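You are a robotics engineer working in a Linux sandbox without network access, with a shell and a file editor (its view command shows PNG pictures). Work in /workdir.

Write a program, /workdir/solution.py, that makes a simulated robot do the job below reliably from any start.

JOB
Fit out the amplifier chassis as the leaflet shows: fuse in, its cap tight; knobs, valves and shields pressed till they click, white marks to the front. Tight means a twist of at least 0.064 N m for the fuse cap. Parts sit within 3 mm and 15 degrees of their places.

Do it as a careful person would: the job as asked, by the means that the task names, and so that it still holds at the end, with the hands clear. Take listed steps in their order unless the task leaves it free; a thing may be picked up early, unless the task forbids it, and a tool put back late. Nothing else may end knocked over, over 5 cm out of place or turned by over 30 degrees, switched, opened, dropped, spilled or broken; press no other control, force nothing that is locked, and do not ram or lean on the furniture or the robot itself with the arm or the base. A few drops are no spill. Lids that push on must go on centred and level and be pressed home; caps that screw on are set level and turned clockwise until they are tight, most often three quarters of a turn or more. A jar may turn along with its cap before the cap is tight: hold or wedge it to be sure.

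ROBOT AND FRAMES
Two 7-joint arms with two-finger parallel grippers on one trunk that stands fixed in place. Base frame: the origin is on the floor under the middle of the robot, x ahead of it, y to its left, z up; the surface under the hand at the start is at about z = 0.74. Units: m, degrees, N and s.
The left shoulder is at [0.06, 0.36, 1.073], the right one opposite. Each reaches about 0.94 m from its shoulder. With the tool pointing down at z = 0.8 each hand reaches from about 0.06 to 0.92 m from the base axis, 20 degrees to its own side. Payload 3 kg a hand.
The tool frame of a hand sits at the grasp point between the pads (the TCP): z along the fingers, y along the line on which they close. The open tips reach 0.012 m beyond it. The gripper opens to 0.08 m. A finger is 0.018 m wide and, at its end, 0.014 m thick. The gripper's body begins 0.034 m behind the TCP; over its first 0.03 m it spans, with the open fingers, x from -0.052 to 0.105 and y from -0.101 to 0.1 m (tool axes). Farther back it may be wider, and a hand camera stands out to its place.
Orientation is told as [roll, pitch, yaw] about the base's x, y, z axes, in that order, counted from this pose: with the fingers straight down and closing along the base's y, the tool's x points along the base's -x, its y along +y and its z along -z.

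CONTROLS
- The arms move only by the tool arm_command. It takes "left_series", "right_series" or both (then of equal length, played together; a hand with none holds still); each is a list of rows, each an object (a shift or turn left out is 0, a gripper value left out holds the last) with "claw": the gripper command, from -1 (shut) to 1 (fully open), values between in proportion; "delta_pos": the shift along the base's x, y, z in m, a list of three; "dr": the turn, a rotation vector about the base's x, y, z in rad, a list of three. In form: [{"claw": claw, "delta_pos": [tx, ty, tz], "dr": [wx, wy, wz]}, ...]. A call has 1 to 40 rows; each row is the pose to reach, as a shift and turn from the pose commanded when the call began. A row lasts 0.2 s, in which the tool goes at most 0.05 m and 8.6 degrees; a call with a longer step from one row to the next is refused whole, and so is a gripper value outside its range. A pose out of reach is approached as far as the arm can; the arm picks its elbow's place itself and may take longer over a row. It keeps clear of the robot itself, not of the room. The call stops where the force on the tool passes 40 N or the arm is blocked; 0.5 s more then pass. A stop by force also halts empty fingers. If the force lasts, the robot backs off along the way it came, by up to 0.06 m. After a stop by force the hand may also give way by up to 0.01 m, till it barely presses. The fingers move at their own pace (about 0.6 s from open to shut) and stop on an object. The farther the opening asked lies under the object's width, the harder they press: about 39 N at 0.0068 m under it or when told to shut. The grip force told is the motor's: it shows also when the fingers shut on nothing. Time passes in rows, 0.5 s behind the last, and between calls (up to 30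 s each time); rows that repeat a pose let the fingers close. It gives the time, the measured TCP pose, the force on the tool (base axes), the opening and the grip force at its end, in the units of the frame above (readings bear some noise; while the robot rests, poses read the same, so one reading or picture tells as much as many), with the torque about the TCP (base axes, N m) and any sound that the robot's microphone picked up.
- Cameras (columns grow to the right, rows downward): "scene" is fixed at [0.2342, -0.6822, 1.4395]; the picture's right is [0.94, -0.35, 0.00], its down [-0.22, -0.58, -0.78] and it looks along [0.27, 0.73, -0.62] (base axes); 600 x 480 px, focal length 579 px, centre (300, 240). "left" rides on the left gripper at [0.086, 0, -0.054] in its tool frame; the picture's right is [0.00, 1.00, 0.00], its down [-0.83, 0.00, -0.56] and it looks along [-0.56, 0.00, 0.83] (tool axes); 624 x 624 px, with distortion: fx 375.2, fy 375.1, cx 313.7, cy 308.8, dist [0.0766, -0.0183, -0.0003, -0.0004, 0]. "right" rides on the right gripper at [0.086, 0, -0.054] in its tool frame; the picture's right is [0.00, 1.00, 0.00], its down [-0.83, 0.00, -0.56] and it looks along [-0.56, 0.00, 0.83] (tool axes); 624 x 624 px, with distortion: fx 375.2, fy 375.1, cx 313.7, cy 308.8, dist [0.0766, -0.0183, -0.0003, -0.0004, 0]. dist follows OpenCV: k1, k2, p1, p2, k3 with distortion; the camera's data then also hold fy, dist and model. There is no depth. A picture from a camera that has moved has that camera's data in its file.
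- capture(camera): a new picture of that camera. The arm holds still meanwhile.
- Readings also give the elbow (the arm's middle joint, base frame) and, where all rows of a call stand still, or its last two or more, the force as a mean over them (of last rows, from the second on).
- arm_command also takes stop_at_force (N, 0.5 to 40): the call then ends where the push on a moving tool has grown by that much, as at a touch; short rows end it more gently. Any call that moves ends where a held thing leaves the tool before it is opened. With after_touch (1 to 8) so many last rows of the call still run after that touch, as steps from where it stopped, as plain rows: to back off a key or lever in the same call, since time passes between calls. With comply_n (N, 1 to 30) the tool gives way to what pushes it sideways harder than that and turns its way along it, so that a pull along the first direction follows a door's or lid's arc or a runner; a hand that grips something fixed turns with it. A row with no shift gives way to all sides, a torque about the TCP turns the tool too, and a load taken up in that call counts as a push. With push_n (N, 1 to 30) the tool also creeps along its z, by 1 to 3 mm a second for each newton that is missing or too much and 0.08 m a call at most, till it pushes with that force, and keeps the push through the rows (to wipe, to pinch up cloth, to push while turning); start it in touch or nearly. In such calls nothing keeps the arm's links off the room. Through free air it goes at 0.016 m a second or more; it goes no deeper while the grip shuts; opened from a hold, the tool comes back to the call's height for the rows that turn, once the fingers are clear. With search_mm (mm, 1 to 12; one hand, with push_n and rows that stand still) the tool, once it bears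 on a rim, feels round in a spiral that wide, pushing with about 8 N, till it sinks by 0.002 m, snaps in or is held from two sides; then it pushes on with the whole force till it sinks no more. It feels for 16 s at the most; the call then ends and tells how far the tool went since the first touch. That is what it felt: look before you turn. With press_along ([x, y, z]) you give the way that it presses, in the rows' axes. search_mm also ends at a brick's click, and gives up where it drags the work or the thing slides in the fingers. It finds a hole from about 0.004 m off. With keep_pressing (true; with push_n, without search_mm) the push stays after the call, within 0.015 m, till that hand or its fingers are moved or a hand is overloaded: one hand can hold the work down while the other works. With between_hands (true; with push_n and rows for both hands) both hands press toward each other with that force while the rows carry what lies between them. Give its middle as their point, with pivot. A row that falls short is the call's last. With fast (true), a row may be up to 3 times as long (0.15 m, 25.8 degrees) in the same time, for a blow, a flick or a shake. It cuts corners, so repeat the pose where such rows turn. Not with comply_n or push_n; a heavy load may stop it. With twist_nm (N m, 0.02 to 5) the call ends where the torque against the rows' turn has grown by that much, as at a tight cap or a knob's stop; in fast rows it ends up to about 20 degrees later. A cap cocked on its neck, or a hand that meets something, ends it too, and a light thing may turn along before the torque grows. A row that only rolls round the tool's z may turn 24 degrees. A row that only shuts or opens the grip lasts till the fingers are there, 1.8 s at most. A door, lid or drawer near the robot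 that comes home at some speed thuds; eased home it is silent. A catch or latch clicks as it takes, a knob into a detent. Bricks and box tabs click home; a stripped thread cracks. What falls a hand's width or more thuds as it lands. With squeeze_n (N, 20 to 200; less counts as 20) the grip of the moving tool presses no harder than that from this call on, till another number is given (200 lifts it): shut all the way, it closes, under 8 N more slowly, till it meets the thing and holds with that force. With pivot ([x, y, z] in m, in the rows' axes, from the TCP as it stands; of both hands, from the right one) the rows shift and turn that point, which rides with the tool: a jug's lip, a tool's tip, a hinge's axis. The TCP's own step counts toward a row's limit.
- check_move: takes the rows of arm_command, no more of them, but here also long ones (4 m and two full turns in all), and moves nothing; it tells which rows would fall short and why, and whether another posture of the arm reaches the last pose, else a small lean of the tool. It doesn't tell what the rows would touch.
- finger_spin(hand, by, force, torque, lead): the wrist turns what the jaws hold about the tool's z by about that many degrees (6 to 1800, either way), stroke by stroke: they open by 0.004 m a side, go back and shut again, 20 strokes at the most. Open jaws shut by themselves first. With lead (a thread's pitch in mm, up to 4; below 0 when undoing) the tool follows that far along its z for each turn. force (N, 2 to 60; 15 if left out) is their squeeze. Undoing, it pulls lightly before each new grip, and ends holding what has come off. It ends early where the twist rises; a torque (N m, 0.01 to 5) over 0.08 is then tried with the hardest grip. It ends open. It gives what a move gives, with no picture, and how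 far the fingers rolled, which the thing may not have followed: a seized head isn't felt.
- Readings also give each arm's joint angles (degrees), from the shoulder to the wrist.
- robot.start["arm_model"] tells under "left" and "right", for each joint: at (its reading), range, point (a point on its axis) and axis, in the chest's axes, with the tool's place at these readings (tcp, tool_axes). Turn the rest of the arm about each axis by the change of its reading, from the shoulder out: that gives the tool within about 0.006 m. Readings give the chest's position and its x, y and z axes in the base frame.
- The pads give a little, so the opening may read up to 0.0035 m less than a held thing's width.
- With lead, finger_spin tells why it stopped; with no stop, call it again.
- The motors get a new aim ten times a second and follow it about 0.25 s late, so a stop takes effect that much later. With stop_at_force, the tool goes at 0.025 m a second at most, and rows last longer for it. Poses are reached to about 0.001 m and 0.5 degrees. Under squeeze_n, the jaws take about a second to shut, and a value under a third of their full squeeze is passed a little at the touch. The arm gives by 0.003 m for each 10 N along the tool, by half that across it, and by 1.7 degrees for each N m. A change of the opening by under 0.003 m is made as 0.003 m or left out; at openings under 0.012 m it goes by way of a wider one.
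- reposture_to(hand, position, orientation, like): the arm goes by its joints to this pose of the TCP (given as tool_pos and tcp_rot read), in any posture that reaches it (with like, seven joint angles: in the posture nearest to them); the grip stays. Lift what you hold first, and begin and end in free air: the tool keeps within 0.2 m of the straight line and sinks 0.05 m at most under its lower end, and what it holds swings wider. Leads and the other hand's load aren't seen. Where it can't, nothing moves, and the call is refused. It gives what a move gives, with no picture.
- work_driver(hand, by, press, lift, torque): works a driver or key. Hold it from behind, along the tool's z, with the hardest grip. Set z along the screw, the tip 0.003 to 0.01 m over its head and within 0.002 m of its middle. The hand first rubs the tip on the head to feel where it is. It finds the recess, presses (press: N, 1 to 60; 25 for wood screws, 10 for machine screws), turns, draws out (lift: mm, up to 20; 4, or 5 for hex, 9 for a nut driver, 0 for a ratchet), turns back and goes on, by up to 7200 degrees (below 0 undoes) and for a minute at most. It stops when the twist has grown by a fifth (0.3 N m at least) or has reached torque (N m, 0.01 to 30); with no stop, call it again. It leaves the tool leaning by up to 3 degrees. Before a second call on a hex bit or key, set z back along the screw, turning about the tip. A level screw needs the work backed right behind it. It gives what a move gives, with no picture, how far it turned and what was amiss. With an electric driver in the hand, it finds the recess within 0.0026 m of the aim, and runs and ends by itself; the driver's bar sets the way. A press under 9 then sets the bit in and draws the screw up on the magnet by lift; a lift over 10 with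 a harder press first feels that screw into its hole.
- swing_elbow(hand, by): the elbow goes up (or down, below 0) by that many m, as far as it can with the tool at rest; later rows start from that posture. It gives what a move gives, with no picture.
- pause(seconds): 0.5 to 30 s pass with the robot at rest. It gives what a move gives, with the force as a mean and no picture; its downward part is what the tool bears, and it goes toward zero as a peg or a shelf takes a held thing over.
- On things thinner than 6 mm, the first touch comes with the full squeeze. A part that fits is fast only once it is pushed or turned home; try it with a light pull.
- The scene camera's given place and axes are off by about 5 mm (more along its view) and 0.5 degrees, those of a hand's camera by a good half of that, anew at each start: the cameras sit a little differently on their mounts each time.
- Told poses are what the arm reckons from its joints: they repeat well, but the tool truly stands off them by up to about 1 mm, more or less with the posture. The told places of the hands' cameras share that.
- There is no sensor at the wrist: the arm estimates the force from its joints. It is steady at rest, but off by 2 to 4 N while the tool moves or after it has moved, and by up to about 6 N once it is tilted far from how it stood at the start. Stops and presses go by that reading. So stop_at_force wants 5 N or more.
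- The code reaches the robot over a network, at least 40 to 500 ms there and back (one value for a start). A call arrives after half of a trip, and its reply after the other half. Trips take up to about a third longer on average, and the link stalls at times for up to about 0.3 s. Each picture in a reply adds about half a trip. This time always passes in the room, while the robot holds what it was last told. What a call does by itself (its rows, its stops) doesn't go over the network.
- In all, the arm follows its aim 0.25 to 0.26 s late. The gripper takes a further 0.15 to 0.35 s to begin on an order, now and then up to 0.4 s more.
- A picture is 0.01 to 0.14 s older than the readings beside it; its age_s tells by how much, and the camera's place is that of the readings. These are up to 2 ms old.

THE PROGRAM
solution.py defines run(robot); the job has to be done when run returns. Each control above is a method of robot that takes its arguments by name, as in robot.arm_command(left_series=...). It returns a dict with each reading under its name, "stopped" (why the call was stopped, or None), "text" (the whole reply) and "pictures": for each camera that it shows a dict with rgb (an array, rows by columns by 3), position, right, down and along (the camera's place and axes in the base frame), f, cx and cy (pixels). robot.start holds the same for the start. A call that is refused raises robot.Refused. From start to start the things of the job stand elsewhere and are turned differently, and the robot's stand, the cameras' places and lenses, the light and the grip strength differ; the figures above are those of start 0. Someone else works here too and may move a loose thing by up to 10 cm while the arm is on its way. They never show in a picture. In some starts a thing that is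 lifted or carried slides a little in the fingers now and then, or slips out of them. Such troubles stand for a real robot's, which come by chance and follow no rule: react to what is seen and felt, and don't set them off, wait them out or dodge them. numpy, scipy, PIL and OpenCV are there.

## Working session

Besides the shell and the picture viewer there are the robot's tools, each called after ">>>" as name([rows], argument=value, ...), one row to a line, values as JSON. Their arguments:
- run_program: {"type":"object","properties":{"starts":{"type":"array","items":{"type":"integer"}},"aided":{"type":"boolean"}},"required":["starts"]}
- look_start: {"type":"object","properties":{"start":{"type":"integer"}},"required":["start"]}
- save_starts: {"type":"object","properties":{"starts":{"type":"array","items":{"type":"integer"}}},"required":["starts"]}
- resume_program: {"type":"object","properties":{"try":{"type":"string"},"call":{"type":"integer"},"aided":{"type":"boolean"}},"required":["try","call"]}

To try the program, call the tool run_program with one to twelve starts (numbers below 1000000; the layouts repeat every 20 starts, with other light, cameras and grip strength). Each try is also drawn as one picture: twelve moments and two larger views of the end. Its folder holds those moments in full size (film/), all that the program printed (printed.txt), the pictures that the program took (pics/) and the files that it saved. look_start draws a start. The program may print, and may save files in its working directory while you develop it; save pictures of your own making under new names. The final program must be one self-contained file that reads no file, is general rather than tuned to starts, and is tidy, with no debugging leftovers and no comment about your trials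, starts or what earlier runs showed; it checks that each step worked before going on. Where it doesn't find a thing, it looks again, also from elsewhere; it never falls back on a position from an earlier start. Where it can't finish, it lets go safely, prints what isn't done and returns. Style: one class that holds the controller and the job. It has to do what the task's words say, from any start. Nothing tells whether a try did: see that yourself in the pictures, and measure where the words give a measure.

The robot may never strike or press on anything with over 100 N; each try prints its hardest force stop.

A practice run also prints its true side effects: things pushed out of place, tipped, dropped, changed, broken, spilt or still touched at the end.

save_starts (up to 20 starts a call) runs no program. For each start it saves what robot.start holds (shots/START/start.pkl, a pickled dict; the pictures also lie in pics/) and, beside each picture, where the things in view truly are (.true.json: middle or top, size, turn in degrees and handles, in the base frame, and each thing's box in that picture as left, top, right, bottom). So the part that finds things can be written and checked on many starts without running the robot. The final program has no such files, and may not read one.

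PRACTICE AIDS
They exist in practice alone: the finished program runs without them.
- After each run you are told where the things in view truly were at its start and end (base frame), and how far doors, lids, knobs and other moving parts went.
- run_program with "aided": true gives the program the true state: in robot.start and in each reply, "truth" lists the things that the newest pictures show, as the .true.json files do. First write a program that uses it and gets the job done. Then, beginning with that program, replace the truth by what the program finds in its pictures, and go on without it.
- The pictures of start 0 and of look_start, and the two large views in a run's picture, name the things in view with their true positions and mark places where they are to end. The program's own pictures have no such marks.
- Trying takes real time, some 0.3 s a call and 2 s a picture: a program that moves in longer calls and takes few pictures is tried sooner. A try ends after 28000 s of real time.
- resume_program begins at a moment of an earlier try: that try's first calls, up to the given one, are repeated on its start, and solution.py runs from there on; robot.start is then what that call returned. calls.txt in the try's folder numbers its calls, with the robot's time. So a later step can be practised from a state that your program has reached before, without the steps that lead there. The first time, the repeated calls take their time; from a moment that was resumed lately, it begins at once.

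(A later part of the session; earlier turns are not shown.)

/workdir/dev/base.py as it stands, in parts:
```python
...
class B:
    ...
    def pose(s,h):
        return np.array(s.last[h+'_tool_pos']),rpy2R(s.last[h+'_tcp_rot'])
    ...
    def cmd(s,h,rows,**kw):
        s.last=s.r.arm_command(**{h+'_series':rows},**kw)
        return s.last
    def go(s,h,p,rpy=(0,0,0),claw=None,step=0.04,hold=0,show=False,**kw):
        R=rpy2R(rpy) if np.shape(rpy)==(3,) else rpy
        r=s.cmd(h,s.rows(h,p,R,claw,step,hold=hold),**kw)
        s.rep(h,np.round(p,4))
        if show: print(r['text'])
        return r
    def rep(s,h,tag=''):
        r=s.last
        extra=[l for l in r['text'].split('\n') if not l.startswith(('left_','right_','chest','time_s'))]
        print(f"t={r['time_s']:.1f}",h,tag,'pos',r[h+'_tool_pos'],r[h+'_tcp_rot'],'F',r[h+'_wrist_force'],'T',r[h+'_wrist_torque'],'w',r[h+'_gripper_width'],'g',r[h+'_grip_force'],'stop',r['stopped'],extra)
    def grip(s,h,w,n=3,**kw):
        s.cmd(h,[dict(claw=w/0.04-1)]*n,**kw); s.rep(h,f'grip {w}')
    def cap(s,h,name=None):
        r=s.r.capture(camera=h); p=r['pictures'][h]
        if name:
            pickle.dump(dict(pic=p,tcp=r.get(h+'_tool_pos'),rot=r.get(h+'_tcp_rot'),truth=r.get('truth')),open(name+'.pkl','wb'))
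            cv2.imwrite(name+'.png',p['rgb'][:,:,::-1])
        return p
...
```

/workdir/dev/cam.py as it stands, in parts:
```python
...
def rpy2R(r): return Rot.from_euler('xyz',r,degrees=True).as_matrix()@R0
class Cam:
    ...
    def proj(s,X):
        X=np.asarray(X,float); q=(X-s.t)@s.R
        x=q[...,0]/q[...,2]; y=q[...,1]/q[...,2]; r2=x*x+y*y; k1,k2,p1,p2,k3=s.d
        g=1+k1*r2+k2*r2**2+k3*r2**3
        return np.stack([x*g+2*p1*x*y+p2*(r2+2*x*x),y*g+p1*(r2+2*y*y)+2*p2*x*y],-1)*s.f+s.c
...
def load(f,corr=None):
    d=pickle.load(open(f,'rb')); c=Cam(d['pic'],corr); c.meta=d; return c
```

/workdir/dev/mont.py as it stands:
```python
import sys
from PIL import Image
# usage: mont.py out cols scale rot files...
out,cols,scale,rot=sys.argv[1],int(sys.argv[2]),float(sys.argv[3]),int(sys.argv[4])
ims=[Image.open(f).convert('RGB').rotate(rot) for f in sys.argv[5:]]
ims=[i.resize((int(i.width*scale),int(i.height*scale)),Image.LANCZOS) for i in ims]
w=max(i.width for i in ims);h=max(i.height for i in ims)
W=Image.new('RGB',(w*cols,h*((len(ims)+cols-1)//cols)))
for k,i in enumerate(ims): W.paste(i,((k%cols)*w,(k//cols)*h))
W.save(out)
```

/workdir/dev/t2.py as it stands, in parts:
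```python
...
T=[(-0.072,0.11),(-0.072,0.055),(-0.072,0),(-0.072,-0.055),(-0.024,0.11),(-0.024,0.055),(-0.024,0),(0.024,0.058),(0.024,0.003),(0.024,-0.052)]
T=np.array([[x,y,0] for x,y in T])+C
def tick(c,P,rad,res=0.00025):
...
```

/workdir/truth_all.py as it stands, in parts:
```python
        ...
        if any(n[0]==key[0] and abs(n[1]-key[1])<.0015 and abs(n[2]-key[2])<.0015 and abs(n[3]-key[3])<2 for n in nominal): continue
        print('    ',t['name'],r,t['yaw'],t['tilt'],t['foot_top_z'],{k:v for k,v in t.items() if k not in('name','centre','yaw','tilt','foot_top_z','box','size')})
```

```bash
cd /workdir; cat > dev/t5.py <<'E'
import sys,glob; sys.path.insert(0,'dev')
from cam import *
from scipy.optimize import least_squares
from scipy import ndimage as ndi
exec(open('dev/t2.py').read().split('files=')[0])
np.set_printoptions(precision=2,suppress=True,linewidth=150)
T[:,2]=0.801
files=sorted(glob.glob('runs/003_start0/[r][01]*.pkl'))+sorted(glob.glob('runs/004_start0/r[01]*.pkl'))[::3]+sorted(glob.glob('runs/002_start0/chassis*.pkl'))+sorted(glob.glob('runs/003_start0/[l][01]*.pkl'))
V=[]
for f in files:
    p=pickle.load(open(f,'rb'))['pic']; a=int('/l0' in f)
    c0=np.array([.004,-.002,.0014,.003,.003,0]) if not a else np.array([0,0,0,0,-.003,0])
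    c=Cam(p,c0)
    ob=[(j,tick(c,T[j],0.004)) for j in range(10)]; ob=[o for o in ob if o[1] is not None]
    if len(ob)<5: continue
    V.append((f,p,a,[o[0] for o in ob],np.array([o[1] for o in ob])))
def model(x):
    TT=T.copy(); TT[:4,0]+=x[0]; TT[4:7,0]+=x[1]; TT[7:,0]+=x[2]; TT[7:,1]+=x[3]; TT[:,2]+=x[4]; TT[:,1]+=x[5]; return TT
def res(x):
    TT=model(x[12:18]); r=[]
    for k,(f,p,a,J,U) in enumerate(V):
        c=Cam(p,x[6*a:6*a+6]); d=x[18+6*k:24+6*k]; c.t=c.t+d[:3]; c.R=Rot.from_rotvec(d[3:]).as_matrix()@c.R
        r+=[(c.proj(TT[J])-U).ravel()/0.08,d[:3]/0.0003,d[3:]/np.radians(0.04)]
    return np.concatenate(r)
x=least_squares(res,np.zeros(18+6*len(V)),x_scale=0.001).x
for a in(0,1): print(x[6*a:6*a+3]*1000,np.degrees(x[6*a+3:6*a+6]))
print((model(x[12:18])-C*[1,1,0])*1000)
out={}
for k,(f,p,a,J,U) in enumerate(V):
    c=Cam(p,x[6*a:6*a+6]); d=x[18+6*k:24+6*k]; c.t=c.t+d[:3]; c.R=Rot.from_rotvec(d[3:]).as_matrix()@c.R
    print(f[5:],d[:3]*1000,np.degrees(d[3:]),np.round(np.sqrt(np.mean((c.proj(model(x[12:18])[J])-U)**2)),3)); out[f]=c
pickle.dump((x[:12].reshape(2,6),out,model(x[12:18])),open('dev/ba2.pkl','wb'))
E
python3 dev/t5.py
```

```text
[ 3.88 -2.58  1.01] [0.16 0.17 0.03]
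[-0.54 -1.15  0.24] [ 0.04 -0.21 -0.01]
[[-72.1  110.32 801.97]
 [-72.1   55.32 801.97]
 [-72.1    0.32 801.97]
 [-72.1  -54.68 801.97]
 [-23.82 110.32 801.97]
 [-23.82  55.32 801.97]
 [-23.82   0.32 801.97]
 [ 24.35  58.31 801.97]
 [ 24.35   3.31 801.97]
 [ 24.35 -51.69 801.97]]
003_start0/r00.pkl [ 0.12  0.   -0.2 ] [ 0.01 -0.    0.  ] 0.085
003_start0/r01.pkl [ 0.18 -0.25 -0.24] [ 0.    0.01 -0.02] 0.04
003_start0/r02.pkl [-0.18 -0.33 -0.03] [0.01 0.03 0.02] 0.036
003_start0/r03.pkl [-0.22 -0.62 -0.06] [0.07 0.08 0.02] 0.095
003_start0/r05.pkl [-0.18 -0.22 -0.07] [ 0.01  0.03 -0.03] 0.031
003_start0/r06.pkl [ 0.34 -0.21  0.07] [-0.01 -0.02  0.01] 0.034
003_start0/r07.pkl [ 0.33 -0.05  0.33] [-0.03  0.    0.02] 0.04
003_start0/r08.pkl [ 0.05 -0.05  0.05] [-0.03  0.06  0.01] 0.067
003_start0/r09.pkl [ 0.16 -0.25  0.02] [-0.03  0.07  0.  ] 0.068
003_start0/r10.pkl [ 0.   -0.01 -0.09] [-0.04  0.08 -0.04] 0.095
003_start0/r11.pkl [ 0.26 -0.14 -0.04] [-0.01  0.    0.01] 0.09
003_start0/r12.pkl [ 0.21 -0.21 -0.26] [-0.04 -0.02 -0.03] 0.037
003_start0/r13.pkl [0.02 0.05 0.03] [-0.03  0.01 -0.01] 0.065
004_start0/r00.pkl [-0.   -0.06  0.01] [-0.01 -0.01  0.  ] 0.044
004_start0/r03.pkl [0.15 0.11 0.17] [ 0.01 -0.02  0.  ] 0.057
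004_start0/r06.pkl [-0.27 -0.09  0.08] [ 0.03  0.01 -0.01] 0.034
004_start0/r09.pkl [-0.28 -0.63 -0.04] [0.06 0.07 0.02] 0.067
004_start0/r12.pkl [-0.07 -0.01  0.11] [ 0.01  0.02 -0.03] 0.038
004_start0/r15.pkl [ 0.29 -0.22  0.08] [-0.02 -0.02  0.03] 0.058
002_start0/chassis.pkl [-0.02 -0.1   0.02] [0.   0.   0.01] 0.032
002_start0/chassis1.pkl [0.12 0.04 0.07] [-0.05  0.01 -0.02] 0.047
002_start0/chassis2.pkl [ 0.04 -0.12 -0.04] [-0.03 -0.01  0.03] 0.07
003_start0/l00.pkl [ 0.03  0.23 -0.28] [-0.02 -0.02 -0.02] 0.061
003_start0/l01.pkl [-0.09  0.39 -0.06] [ 0.01  0.   -0.01] 0.075
003_start0/l02.pkl [-0.65  0.33 -0.05] [-0.02  0.02  0.04] 0.055
003_start0/l03.pkl [-1.26  0.74  0.43] [-0.    0.1  -0.02] 0.062
003_start0/l04.pkl [ 0.1   0.34 -0.11] [ 0.03 -0.    0.  ] 0.06
003_start0/l05.pkl [0.45 0.84 0.25] [ 0.06  0.03 -0.02] 0.043
003_start0/l06.pkl [ 0.2   0.46 -0.18] [0.02 0.03 0.  ] 0.054
003_start0/l07.pkl [0.16 0.02 0.04] [0.03 0.03 0.03] 0.08
```

```bash
cd /workdir; cat > dev/fit.py <<'E'
import sys,glob; sys.path.insert(0,'dev')
from cam import *
from scipy.optimize import least_squares
from scipy import ndimage as ndi
np.set_printoptions(precision=2,suppress=True,linewidth=150)
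CORR,VIEWS,TICK=pickle.load(open('dev/ba2.pkl','rb'))
def view(f,left=False): return VIEWS[f] if f in VIEWS else load(f,CORR[int(left)])
def circ(q,a): return np.stack([q[0]+q[3]*np.cos(a),q[1]+q[3]*np.sin(a),q[2]+0*a],-1)
def fitcircle(views,q,sign,far=False,rng=(5,3,2)):
    q=np.array(q,float)
    for R in rng:
        obs=[]
        for c in views:
            a=np.linspace(0,2*np.pi,48,endpoint=False)
            if far:
                b=np.arctan2(q[1]-c.t[1],q[0]-c.t[0])+(np.pi if far<0 else 0); a=b+np.linspace(-1.4,1.4,30)
            u=c.proj(circ(q,a))
            if u.min()<10 or u.max()>612 or u[:,1].max()>420: continue
            t=c.proj(circ(q,a+0.01))-u; n=np.c_[t[:,1],-t[:,0]]; n/=np.linalg.norm(n,axis=1)[:,None]
            if ((u-c.proj(q[:3]))*n).sum()<0: n=-n
            s=np.arange(-R,R+.01,0.1)
            g=ndi.gaussian_filter(c.rgb.astype(float)[...,0],0.6)
            pts=u[:,None]+s[None,:,None]*n[:,None]
            v=ndi.map_coordinates(g,[pts[...,1],pts[...,0]],order=3)
            d=np.gradient(v,axis=1)*sign; k=d.argmax(1); ok=(k>0)&(k<len(s)-1)&(d.max(1)>0.5)
            obs.append((c,a[ok],(u+s[k][:,None]*n)[ok],n[ok]))
        f=lambda q:np.concatenate([((c.proj(circ(q,a))-p)*n).sum(1) for c,a,p,n in obs])
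        r=least_squares(f,q,loss='cauchy',f_scale=0.3,x_scale=0.001); q=r.x
    return q,np.median(abs(r.fun)),len(obs)
E
cat > dev/t6.py <<'E'
from fit import *
V=[c for f,c in VIEWS.items()]
C=np.array([0.59,0.07,0,0])
for n,q,s,far in [('small out',(-0.006,0.055,0.811,0.013),-1,1),('small in',(-0.006,0.055,0.811,0.007),1,-1),('small out',(-0.006,0.0,0.811,0.013),-1,1),('small out',(-0.006,0.11,0.811,0.013),-1,1),('big out',(0.049,0.003,0.813,0.019),-1,1),('big in',(0.049,0.003,0.813,0.01),1,-1),('big out',(0.049,0.058,0.813,0.019),-1,1),('holder in',(-0.006,-0.078,0.822,0.004),1,0),('holder out',(-0.006,-0.078,0.822,0.0065),-1,0),('red',(-0.055,-0.055,0.802,0.0135),-1,0)]:
    r=fitcircle(V,np.array(q)+C,s,far); print(n,(r[0]-C)*1000,r[1:])
c=VIEWS['runs/003_start0/r13.pkl']
ims=[]
for f,P,h in [('runs/003_start0/r13.pkl',(0.535,0.07,0.81),45),('runs/003_start0/r09.pkl',(0.535,0.07,0.81),45),('runs/003_start0/r12.pkl',(0.584,-0.008,0.81),45),('runs/003_start0/r09.pkl',(0.584,-0.008,0.81),45),('runs/002_start0/chassis2.pkl',(0.584,0.125,0.81),45),('runs/002_start0/chassis1.pkl',(0.639,0.018,0.81),45)]:
    c=VIEWS[f]; u=c.proj(P).astype(int); ims.append(cv2.resize(c.rgb[u[1]-h:u[1]+h,u[0]-h:u[0]+h][::-1,::-1,::-1],(540,540),interpolation=cv2.INTER_CUBIC))
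cv2.imwrite('pics/m.png',np.vstack([np.hstack(ims[:3]),np.hstack(ims[3:])]))
E
python3 dev/t6.py
```

```text
small out [ -6.59  55.34 810.23  12.09] (np.float64(0.10100007716176462), 27)
small in [ -6.63  55.36 809.72   6.65] (np.float64(0.18712036927241893), 27)
small out [ -6.6    0.35 810.18  12.12] (np.float64(0.10084179102553678), 29)
small out [ -6.64 110.36 810.28  12.06] (np.float64(0.10511643608527296), 18)
big out [ 47.41   3.35 814.07  18.12] (np.float64(0.10105427937461982), 21)
big in [ 47.42   3.35 813.81   9.5 ] (np.float64(0.10424168597166233), 21)
big out [ 47.47  58.33 814.    18.1 ] (np.float64(0.100645142099809), 14)
holder in [ -7.69 -78.1  821.2    4.93] (np.float64(0.6880354917250706), 23)
holder out [ -6.72 -74.6  820.83   6.19] (np.float64(0.23424766312073764), 23)
red [-55.6  -54.65 801.7   13.74] (np.float64(0.10246614053364311), 26)
```

View /workdir/pics/m.png

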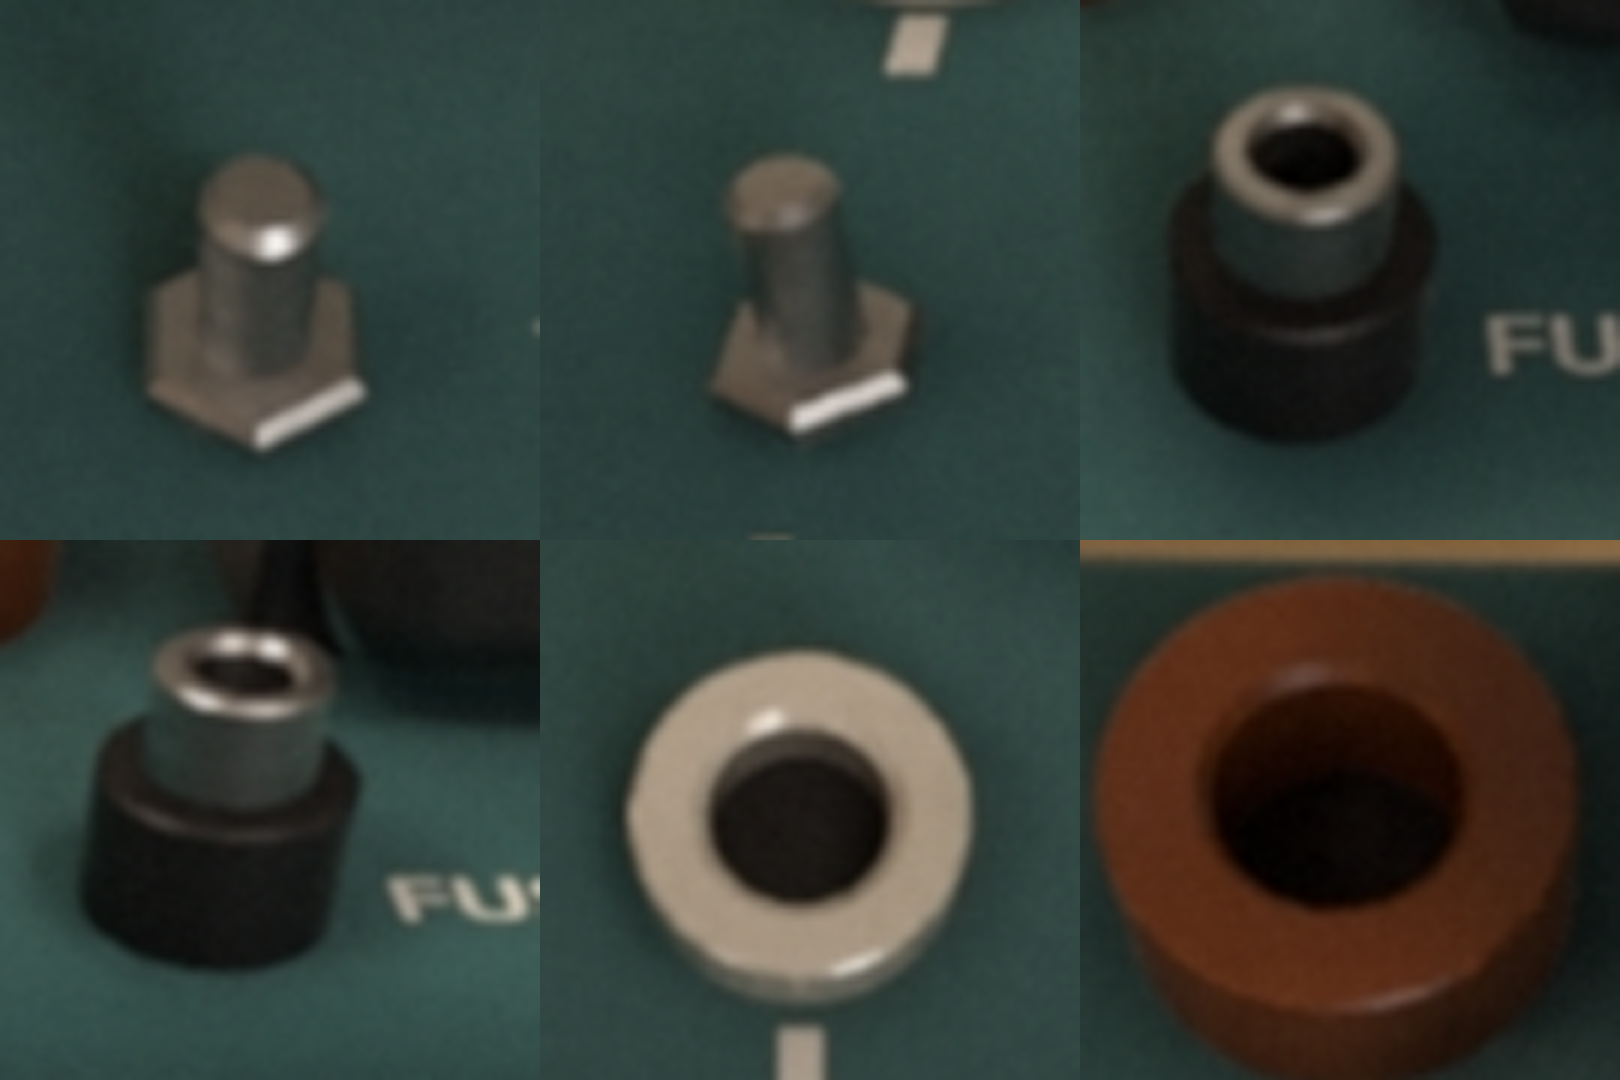

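```bash
cd /workdir; cat dev/base.py > solution.py; cat >> solution.py <<'E'
def run(robot):
    b=B(robot)
    def snap(n):
        p=b.cap('right')
        pickle.dump(dict(pic=p,tcp=b.last['left_tool_pos'],rot=b.last['left_tcp_rot'],j=b.last['left_joint angles']),open(n+'.pkl','wb')); cv2.imwrite(n+'.png',p['rgb'][::-1,::-1,::-1])
    b.go('left',[0.5,0.2,1.05],claw=-0.4)
    b.go('right',[0.5,-0.15,1.1],(0,0,90))
    b.go('right',[0.5,-0.07,1.12],(0,-55,90))
    snap('h0')
    b.go('left',[0.5,0.2,1.0],(0,0,0),claw=-0.4); snap('h1')
    b.go('left',[0.5,0.2,1.05],(0,0,90),claw=-0.4); snap('h2')
    b.go('left',[0.5,0.2,1.05],(0,0,-90),claw=-0.4); snap('h3')
    b.go('left',[0.5,0.2,1.05],(0,0,-90),claw=1); snap('h4')
    b.go('left',[0.5,0.1,1.07],(0,0,-90),claw=-0.5); snap('h5')
E
```

```text
(no output)
```

>>> run_program(starts=[0], aided=true)

```text
start 0: the program ran to its end; ended at 21 s after 14 calls; force stops 0; side effects: none; picture: runs/005_start0/film.png
truly, at the start (base frame, m): long fuse middle [0.465, -0.235, 0.765], turned -90.0 degrees; black pointer knob middle [0.45, 0.16, 0.757], turned -90.0 degrees; black pointer knob middle [0.45, -0.01, 0.757], turned -55.0 degrees; black pointer knob middle [0.45, 0.103, 0.757], turned -120.0 degrees; red pointer knob middle [0.45, 0.046, 0.757], turned -80.0 degrees; small valve middle [0.46, 0.295, 0.779], turned -90.0 degrees; valve shield middle [0.442, 0.386, 0.764], turned 11.0 degrees; small valve middle [0.52, 0.295, 0.779], turned -120.0 degrees; valve shield middle [0.52, 0.37, 0.779], turned -90.0 degrees; small valve middle [0.58, 0.295, 0.779], turned -75.0 degrees; valve shield middle [0.58, 0.37, 0.779], turned -90.0 degrees; power valve middle [0.605, -0.158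, 0.8], turned -70.0 degrees; power valve middle [0.535, -0.158, 0.8], turned -90.0 degrees; rectifier valve middle [0.465, -0.158, 0.792], turned -125.0 degrees; fuse cap middle [0.527, -0.306, 0.75], turned 178.0 degrees; amplifier chassis middle [0.59, 0.07, 0.806], turned -90.0 degrees
truly, at the end (base frame, m): long fuse middle [0.465, -0.235, 0.765], turned -90.0 degrees; black pointer knob middle [0.45, 0.16, 0.757], turned -90.0 degrees; black pointer knob middle [0.45, -0.01, 0.757], turned -55.0 degrees; black pointer knob middle [0.45, 0.103, 0.757], turned -120.0 degrees; red pointer knob middle [0.45, 0.046, 0.757], turned -80.0 degrees; small valve middle [0.46, 0.295, 0.779], turned -90.0 degrees; valve shield middle [0.442, 0.386, 0.764], turned 11.0 degrees; small valve middle [0.52, 0.295, 0.779], turned -120.0 degrees; valve shield middle [0.52, 0.37, 0.779], turned -90.0 degrees; small valve middle [0.58, 0.295, 0.779], turned -75.0 degrees; valve shield middle [0.58, 0.37, 0.779], turned -90.0 degrees; power valve middle [0.605, -0.158, 0.8], turned -70.0 degrees; power valve middle [0.535, -0.158, 0.8], turned -90.0 degrees; rectifier valve middle [0.465, -0.158, 0.792], turned -125.0 degrees; fuse cap middle [0.527, -0.306, 0.75], turned 178.0 degrees; amplifier chassis middle [0.59, 0.07, 0.806], turned -90.0 degrees
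t=1.6 left [0.5  0.2  1.05] pos [0.4997, 0.1998, 1.0504] [0.2, -0.1, 0.2] F [0.0, 1.7, -0.4] T [-0.04, 0.13, -0.03] w 0.0238 g 0.2 stop None ["left joints allow a turn about the tool's z of: [230.0, -100.0]"]
t=4.8 right [ 0.5  -0.15  1.1 ] pos [0.5, -0.1506, 1.1] [-0.2, 0.2, 90.3] F [1.9, -0.4, 0.8] T [0.09, 0.11, -0.07] w 0.08 g 0.1 stop None ["right joints allow a turn about the tool's z of: [190.0, -140.0]"]
t=7.3 right [ 0.5  -0.07  1.12] pos [0.5003, -0.0693, 1.1202] [0.4, -55.1, 89.3] F [1.0, 0.2, 0.2] T [0.07, -0.16, -0.12] w 0.08 g 0.1 stop None ["right joints allow a turn about the tool's z of: [220.0, -100.0]"]
t=8.9 left [0.5 0.2 1. ] pos [0.4999, 0.2003, 0.9994] [-0.3, 0.0, -0.4] F [1.6, 0.5, 1.0] T [-0.07, 0.24, -0.03] w 0.0238 g 0.0 stop None ["left joints allow a turn about the tool's z of: [230.0, -100.0]"]
t=12.8 left [0.5  0.2  1.05] pos [0.5, 0.2005, 1.0504] [-0.1, 0.1, 90.4] F [0.2, 0.6, -1.1] T [0.03, 0.09, -0.22] w 0.0238 g 0.1 stop None ["left joints allow a turn about the tool's z of: [320.0, -10.0]"]
t=16.2 left [0.5  0.2  1.05] pos [0.5004, 0.201, 1.0497] [0.3, 0.0, 152.0] F [2.1, 2.0, 0.9] T [-0.12, 0.22, 0.03] w 0.0238 g 0.1 stop None ['left hand out of reach, approached as far as the arm can: row 9 (row 9: joint 2, 7 at its end (1 is at the shoulder); short by 0.001 m and 5.0 degrees)', "left joints allow a turn about the tool's z of: [360.0, 0.0]"]
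t=18.1 left [0.5  0.2  1.05] pos [0.5006, 0.2015, 1.0506] [0.4, 0.0, 152.5] F [1.3, 2.1, -0.8] T [-0.14, 0.06, 0.05] w 0.08 g 0.1 stop None ['left hand out of reach, approached as far as the arm can: row 1 (row 1: joint 2, 7 at its end (1 is at the shoulder); short by 0.001 m and 7.0 degrees)', "left joints allow a turn about the tool's z of: [360.0, 0.0]"]
t=20.0 left [0.5  0.1  1.07] pos [0.5, 0.2026, 1.051] [0.4, 0.0, 152.5] F [0.3, 1.7, -1.7] T [-0.09, 0.1, -0.03] w 0.0203 g 0.0 stop None ['left hand out of reach, approached as far as the arm can: row 1 (row 1: joint 2, 7 at its end (1 is at the shoulder); short by 0.007 m and 7.0 degrees)', "left joints allow a turn about the tool's z of: [360.0, 0.0]"]
```

```bash
cd /workdir; cat > dev/t7.py <<'E'
from fit import *
import glob
d=sorted(glob.glob('runs/005*'))[-1]
ims=[]
for n,ax in [('h0',0),('h2',1),('h3',1),('h5',1)]:
    c=load(f'{d}/{n}.pkl',CORR[0]); R=rpy2R(c.meta['rot']); p=np.array(c.meta['tcp'])
    res=0.0004
    a=np.arange(-0.14,0.14,res); z=np.arange(-0.24,0.03,res)
    X=p+a[None,:,None]*R[:,ax]+z[:,None,None]*R[:,2]
    uv=c.proj(X).astype(np.float32); o=cv2.remap(c.rgb,uv[...,0],uv[...,1],cv2.INTER_CUBIC)
    for i in range(0,len(z),50): o[i,::3]=(255,255,0)
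    for i in range(0,len(a),50): o[::3,i]=(255,255,0)
    o[600,:]=(255,0,0); o[:,350]=(255,0,0)
    ims.append(o[...,::-1]); print(c.t,p)
cv2.imwrite('pics/m.png',np.vstack([np.hstack(ims[:2]),np.hstack(ims[2:])]))
E
python3 dev/t7.py
```

```text
[ 0.5  -0.16  1.08] [0.5  0.2  1.05]
[ 0.5  -0.16  1.08] [0.5  0.2  1.05]
[ 0.5  -0.16  1.08] [0.5  0.2  1.05]
[ 0.5  -0.16  1.08] [0.5  0.2  1.05]
```

View /workdir/pics/m.png

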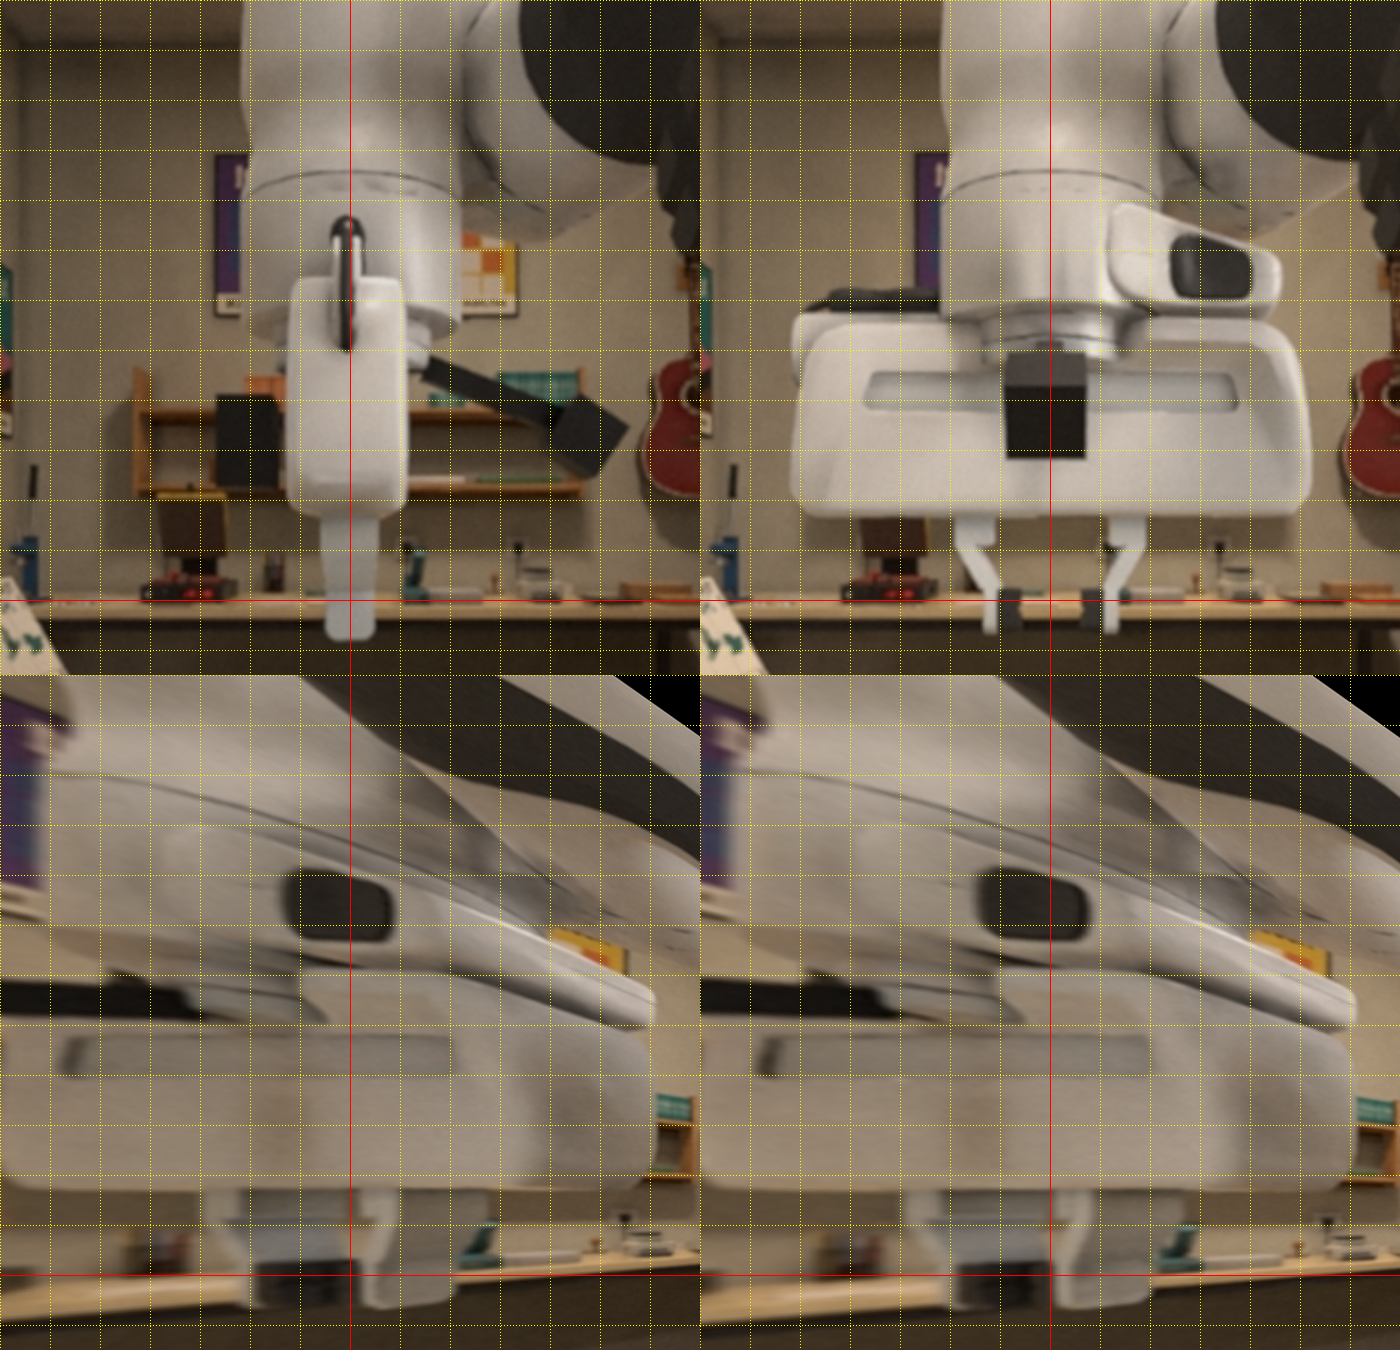

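```bash
cd /workdir; cat >> dev/base.py <<'E'
    def fine(s,h,p,rpy=(0,0,0),n=3,**kw):
        s.go(h,p,rpy,**kw)
        for i in range(n):
            q,R=s.pose(h); Rt=rpy2R(rpy) if np.shape(rpy)==(3,) else rpy
            if np.linalg.norm(q-p)<0.00025 and Rot.from_matrix(Rt@R.T).magnitude()<0.004: break
            s.go(h,p,rpy)
    def rel(s,h,d,n=1,hold=0,dr=(0,0,0),**kw):
        rows=[dict(delta_pos=(np.array(d)*k/n).tolist(),dr=(np.radians(dr)*k/n).tolist()) for k in range(1,n+1)]
        s.cmd(h,rows+[rows[-1]]*hold,**kw); s.rep(h,f'rel {d} {kw}')
    def truth(s,name):
        for t in s.last.get('truth') or []:
            if name in t['name']: print('    ',t['name'],t['centre'],t['yaw'],t['tilt'],t['foot_top_z'])
E
sed -i "s/extra=\[l for l in r\['text'\].split('\\\\n') if not l.startswith(('left_','right_','chest','time_s'))\]/extra=[l for l in r['text'].split('\\\\n') if not l.startswith(('left_','right_','chest','time_s','left joints','right joints'))]/" dev/base.py; grep extra= dev/base.py
cat dev/base.py > solution.py; cat >> solution.py <<'E'
def run(robot):
    b=B(robot); h='right'
    C=np.array([0.59,0.07,0])
    b.go('left',[0.45,0.5,1.05])
    b.go(h,[0.45,0.046,0.9],(0,0,10),claw=0)
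    b.fine(h,[0.45,0.046,0.80],(0,0,10)); b.cap(h,'k0')
    b.fine(h,[0.45,0.046,0.765],(0,0,10)); b.cap(h,'k1')
    b.grip(h,0.0,1); b.cap(h,'k2'); b.truth('red')
    b.go(h,[0.45,0.046,0.86],(0,0,10)); b.cap(h,'k3'); b.truth('red')
    b.fine(h,C+[-0.055,-0.055,0.845],(0,0,0)); b.cap(h,'k4'); b.truth('red')
    b.rel(h,[0,0,-0.035],n=10,stop_at_force=8); b.cap(h,'k5'); b.truth('red')
    b.rel(h,[0,0,0],n=8,push_n=10);  b.truth('red')
    b.rel(h,[0,0,0],n=8,push_n=15);  b.truth('red')
    b.rel(h,[0,0,0],n=8,push_n=25); b.cap(h,'k6'); b.truth('red')
    b.grip(h,0.035,1)
    b.rel(h,[0,0,0.04],n=2); b.cap(h,'k7'); b.truth('red')
E
```

```text
        extra=[l for l in r['text'].split('\n') if not l.startswith(('left_','right_','chest','time_s','left joints','right joints'))]
```

>>> run_program(starts=[0], aided=true)

```text
start 0: the program ran to its end; ended at 37 s after 30 calls; force stops 0; side effects: none; picture: runs/006_start0/film.png
truly, at the start (base frame, m): long fuse middle [0.465, -0.235, 0.765], turned -90.0 degrees; black pointer knob middle [0.45, 0.16, 0.757], turned -90.0 degrees; black pointer knob middle [0.45, -0.01, 0.757], turned -55.0 degrees; black pointer knob middle [0.45, 0.103, 0.757], turned -120.0 degrees; red pointer knob middle [0.45, 0.046, 0.757], turned -80.0 degrees; small valve middle [0.46, 0.295, 0.779], turned -90.0 degrees; valve shield middle [0.442, 0.386, 0.764], turned 11.0 degrees; small valve middle [0.52, 0.295, 0.779], turned -120.0 degrees; valve shield middle [0.52, 0.37, 0.779], turned -90.0 degrees; small valve middle [0.58, 0.295, 0.779], turned -75.0 degrees; valve shield middle [0.58, 0.37, 0.779], turned -90.0 degrees; power valve middle [0.605, -0.158, 0.8], turned -70.0 degrees;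 power valve middle [0.535, -0.158, 0.8], turned -90.0 degrees; rectifier valve middle [0.465, -0.158, 0.792], turned -125.0 degrees; fuse cap middle [0.527, -0.306, 0.75], turned 178.0 degrees; amplifier chassis middle [0.59, 0.07, 0.806], turned -90.0 degrees
truly, at the end (base frame, m): long fuse middle [0.465, -0.235, 0.765], turned -90.0 degrees; black pointer knob middle [0.45, 0.16, 0.757], turned -90.0 degrees; black pointer knob middle [0.45, -0.01, 0.757], turned -55.0 degrees; black pointer knob middle [0.45, 0.103, 0.757], turned -120.0 degrees; red pointer knob middle [0.535, 0.015, 0.813], turned -90.0 degrees; small valve middle [0.46, 0.295, 0.779], turned -90.0 degrees; valve shield middle [0.445, 0.377, 0.764], turned -73.0 degrees; small valve middle [0.52, 0.295, 0.779], turned -120.0 degrees; valve shield middle [0.52, 0.37, 0.779], turned -90.0 degrees; small valve middle [0.58, 0.295, 0.779], turned -75.0 degrees; valve shield middle [0.58, 0.37, 0.779], turned -90.0 degrees; power valve middle [0.605, -0.158, 0.8], turned -70.0 degrees; power valve middle [0.535, -0.158, 0.8], turned -90.0 degrees; rectifier valve middle [0.465, -0.158, 0.792], turned -125.0 degrees; fuse cap middle [0.527, -0.306, 0.75], turned 178.0 degrees; amplifier chassis middle [0.59, 0.07, 0.806], turned -90.0 degrees
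58] -80.0 0 [0.749, 0.766]
t=17.0 right [0.45  0.046 0.86 ] pos [0.4499, 0.0453, 0.8604] [0.2, 0.0, 9.7] F [0.5, -0.9, 0.4] T [0.12, -0.01, -0.13] w 0.0211 g 39.1 stop None []
     red pointer knob [0.45, 0.045, 0.853] -80.0 0 [0.844, 0.861]
t=18.8 right [0.535 0.015 0.845] pos [0.5357, 0.0155, 0.8451] [-0.2, 0.0, 0.2] F [0.2, 0.1, 0.1] T [0.09, -0.06, -0.03] w 0.0211 g 39.2 stop None []
t=19.8 right [0.535 0.015 0.845] pos [0.5348, 0.0147, 0.8449] [0.2, -0.2, 0.2] F [0.1, -0.4, 0.0] T [0.11, 0.12, 0.02] w 0.0211 g 39.4 stop None []
t=20.8 right [0.535 0.015 0.845] pos [0.5347, 0.0148, 0.8449] [0.2, -0.2, 0.2] F [0.1, -0.3, 0.4] T [0.11, 0.12, 0.02] w 0.0211 g 39.0 stop None []
t=21.8 right [0.535 0.015 0.845] pos [0.5347, 0.0149, 0.8448] [-0.1, 0.4, -0.3] F [0.2, -1.4, -0.1] T [0.15, -0.01, 0.1] w 0.0211 g 38.8 stop None []
     red pointer knob [0.535, 0.014, 0.837] -90.0 1 [0.829, 0.846]
t=24.7 right rel [0, 0, -0.035] {'stop_at_force': 8} pos [0.5349, 0.0153, 0.8215] [-0.1, 0.4, -0.3] F [2.2, -1.5, 1.1] T [0.21, 0.24, -0.01] w 0.0211 g 39.1 stop stopped in row 9 (right hand): the force on the tool changed by as much as was asked; the commanded pose now lies on the row's line, as far along as the tool got ["stopped in row 9 (right hand): the force on the tool changed by as much as was asked; the commanded pose now lies on the row's line, as far along as the tool got"]
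     red pointer knob [0.535, 0.015, 0.814] -90.0 0 [0.805, 0.822]
t=27.5 right rel [0, 0, 0] {'push_n': 10} pos [0.535, 0.0155, 0.8213] [0.1, 0.3, -0.2] F [0.7, -1.7, 8.3] T [0.17, 0.27, -0.07] w 0.0211 g 39.3 stop None []
     red pointer knob [0.535, 0.015, 0.814] -90.0 0 [0.805, 0.822]
t=29.9 right rel [0, 0, 0] {'push_n': 15} pos [0.535, 0.0155, 0.8212] [0.1, 0.2, -0.2] F [-1.7, -3.5, 14.6] T [0.15, 0.27, -0.06] w 0.0211 g 39.1 stop None []
     red pointer knob [0.535, 0.015, 0.813] -90.0 0 [0.805, 0.822]
t=32.3 right rel [0, 0, 0] {'push_n': 25} pos [0.5353, 0.0157, 0.8193] [0.1, 0.1, -0.3] F [-6.2, -6.5, 25.7] T [-0.04, 0.28, 0.0] w 0.0211 g 39.0 stop None ['heard: snap']
     red pointer knob [0.535, 0.015, 0.813] -90.0 0 [0.804, 0.821]
t=34.9 right grip 0.035 pos [0.5353, 0.0156, 0.8193] [0.1, 0.1, -0.3] F [1.4, -1.5, 0.6] T [0.05, 0.22, 0.01] w 0.035 g 0.0 stop None []
t=36.1 right rel [0, 0, 0.04] {} pos [0.5348, 0.0152, 0.8472] [-0.4, 0.2, -0.3] F [0.7, 0.4, -1.3] T [0.03, 0.04, 0.0] w 0.035 g 0.1 stop None []
     red pointer knob [0.535, 0.015, 0.813] -90.0 0 [0.804, 0.821]
```

```bash
cd /workdir; d=$(ls -d runs/* | tail -1); cat $d/printed.txt; cd $d; python3 ../../dev/mont.py ../../pics/m.png 4 0.7 180 k?.png
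```

```text
t=2.0 left [0.45 0.5  1.05] pos [0.4496, 0.5002, 1.0504] [0.0, 0.0, 0.0] F [-1.2, 1.6, -0.8] T [-0.02, -0.22, 0.0] w 0.08 g 0.1 stop None []
t=4.6 right [0.45  0.046 0.9  ] pos [0.45, 0.0465, 0.8998] [0.0, -0.1, 9.6] F [1.2, -0.2, 1.6] T [0.06, 0.03, -0.07] w 0.0401 g 0.1 stop None []
t=6.0 right [0.45  0.046 0.8  ] pos [0.4497, 0.0453, 0.8003] [0.1, 0.0, 10.2] F [0.4, -0.9, 0.1] T [0.12, 0.05, -0.04] w 0.0401 g 0.1 stop None []
t=7.0 right [0.45  0.046 0.8  ] pos [0.4502, 0.046, 0.7995] [0.1, -0.1, 10.2] F [1.0, -1.0, -0.1] T [0.12, 0.09, 0.07] w 0.0401 g 0.1 stop None []
t=8.0 right [0.45  0.046 0.8  ] pos [0.4503, 0.0462, 0.7995] [-0.3, 0.2, 10.2] F [1.4, -0.6, -0.5] T [0.01, 0.07, 0.08] w 0.0401 g 0.0 stop None []
t=8.9 right [0.45  0.046 0.8  ] pos [0.45, 0.0459, 0.8006] [0.1, -0.1, 9.7] F [0.3, -1.0, -0.2] T [0.17, 0.11, -0.15] w 0.0401 g 0.0 stop None []
t=10.4 right [0.45  0.046 0.765] pos [0.4499, 0.0457, 0.7656] [0.0, 0.1, 10.1] F [-0.1, -1.3, 0.8] T [0.27, -0.01, -0.04] w 0.0401 g 0.0 stop None []
t=11.3 right [0.45  0.046 0.765] pos [0.4497, 0.046, 0.7642] [0.0, 0.1, 10.1] F [0.4, -1.5, 0.8] T [0.16, 0.02, 0.07] w 0.0401 g 0.0 stop None []
t=12.3 right [0.45  0.046 0.765] pos [0.4502, 0.047, 0.765] [0.0, 0.1, 10.1] F [-0.1, -1.5, 1.3] T [0.2, -0.04, -0.09] w 0.0401 g 0.1 stop None []
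t=13.3 right [0.45  0.046 0.765] pos [0.4507, 0.0457, 0.7652] [0.0, 0.1, 10.1] F [0.1, -1.4, 1.1] T [0.21, 0.02, -0.09] w 0.0401 g 0.2 stop None []
t=15.1 right grip 0.0 pos [0.4499, 0.0458, 0.7651] [-0.2, -0.1, 9.7] F [0.6, -0.3, 1.1] T [0.09, 0.07, -0.06] w 0.0211 g 38.8 stop None []
     red pointer knob [0.45, 0.045, 0.758] -80.0 0 [0.749, 0.766]
t=17.0 right [0.45  0.046 0.86 ] pos [0.4499, 0.0453, 0.8604] [0.2, 0.0, 9.7] F [0.5, -0.9, 0.4] T [0.12, -0.01, -0.13] w 0.0211 g 39.1 stop None []
     red pointer knob [0.45, 0.045, 0.853] -80.0 0 [0.844, 0.861]
t=18.8 right [0.535 0.015 0.845] pos [0.5357, 0.0155, 0.8451] [-0.2, 0.0, 0.2] F [0.2, 0.1, 0.1] T [0.09, -0.06, -0.03] w 0.0211 g 39.2 stop None []
t=19.8 right [0.535 0.015 0.845] pos [0.5348, 0.0147, 0.8449] [0.2, -0.2, 0.2] F [0.1, -0.4, 0.0] T [0.11, 0.12, 0.02] w 0.0211 g 39.4 stop None []
t=20.8 right [0.535 0.015 0.845] pos [0.5347, 0.0148, 0.8449] [0.2, -0.2, 0.2] F [0.1, -0.3, 0.4] T [0.11, 0.12, 0.02] w 0.0211 g 39.0 stop None []
t=21.8 right [0.535 0.015 0.845] pos [0.5347, 0.0149, 0.8448] [-0.1, 0.4, -0.3] F [0.2, -1.4, -0.1] T [0.15, -0.01, 0.1] w 0.0211 g 38.8 stop None []
     red pointer knob [0.535, 0.014, 0.837] -90.0 1 [0.829, 0.846]
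t=24.7 right rel [0, 0, -0.035] {'stop_at_force': 8} pos [0.5349, 0.0153, 0.8215] [-0.1, 0.4, -0.3] F [2.2, -1.5, 1.1] T [0.21, 0.24, -0.01] w 0.0211 g 39.1 stop stopped in row 9 (right hand): the force on the tool changed by as much as was asked; the commanded pose now lies on the row's line, as far along as the tool got ["stopped in row 9 (right hand): the force on the tool changed by as much as was asked; the commanded pose now lies on the row's line, as far along as the tool got"]
     red pointer knob [0.535, 0.015, 0.814] -90.0 0 [0.805, 0.822]
t=27.5 right rel [0, 0, 0] {'push_n': 10} pos [0.535, 0.0155, 0.8213] [0.1, 0.3, -0.2] F [0.7, -1.7, 8.3] T [0.17, 0.27, -0.07] w 0.0211 g 39.3 stop None []
     red pointer knob [0.535, 0.015, 0.814] -90.0 0 [0.805, 0.822]
t=29.9 right rel [0, 0, 0] {'push_n': 15} pos [0.535, 0.0155, 0.8212] [0.1, 0.2, -0.2] F [-1.7, -3.5, 14.6] T [0.15, 0.27, -0.06] w 0.0211 g 39.1 stop None []
     red pointer knob [0.535, 0.015, 0.813] -90.0 0 [0.805, 0.822]
t=32.3 right rel [0, 0, 0] {'push_n': 25} pos [0.5353, 0.0157, 0.8193] [0.1, 0.1, -0.3] F [-6.2, -6.5, 25.7] T [-0.04, 0.28, 0.0] w 0.0211 g 39.0 stop None ['heard: snap']
     red pointer knob [0.535, 0.015, 0.813] -90.0 0 [0.804, 0.821]
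t=34.9 right grip 0.035 pos [0.5353, 0.0156, 0.8193] [0.1, 0.1, -0.3] F [1.4, -1.5, 0.6] T [0.05, 0.22, 0.01] w 0.035 g 0.0 stop None []
t=36.1 right rel [0, 0, 0.04] {} pos [0.5348, 0.0152, 0.8472] [-0.4, 0.2, -0.3] F [0.7, 0.4, -1.3] T [0.03, 0.04, 0.0] w 0.035 g 0.1 stop None []
     red pointer knob [0.535, 0.015, 0.813] -90.0 0 [0.804, 0.821]
```

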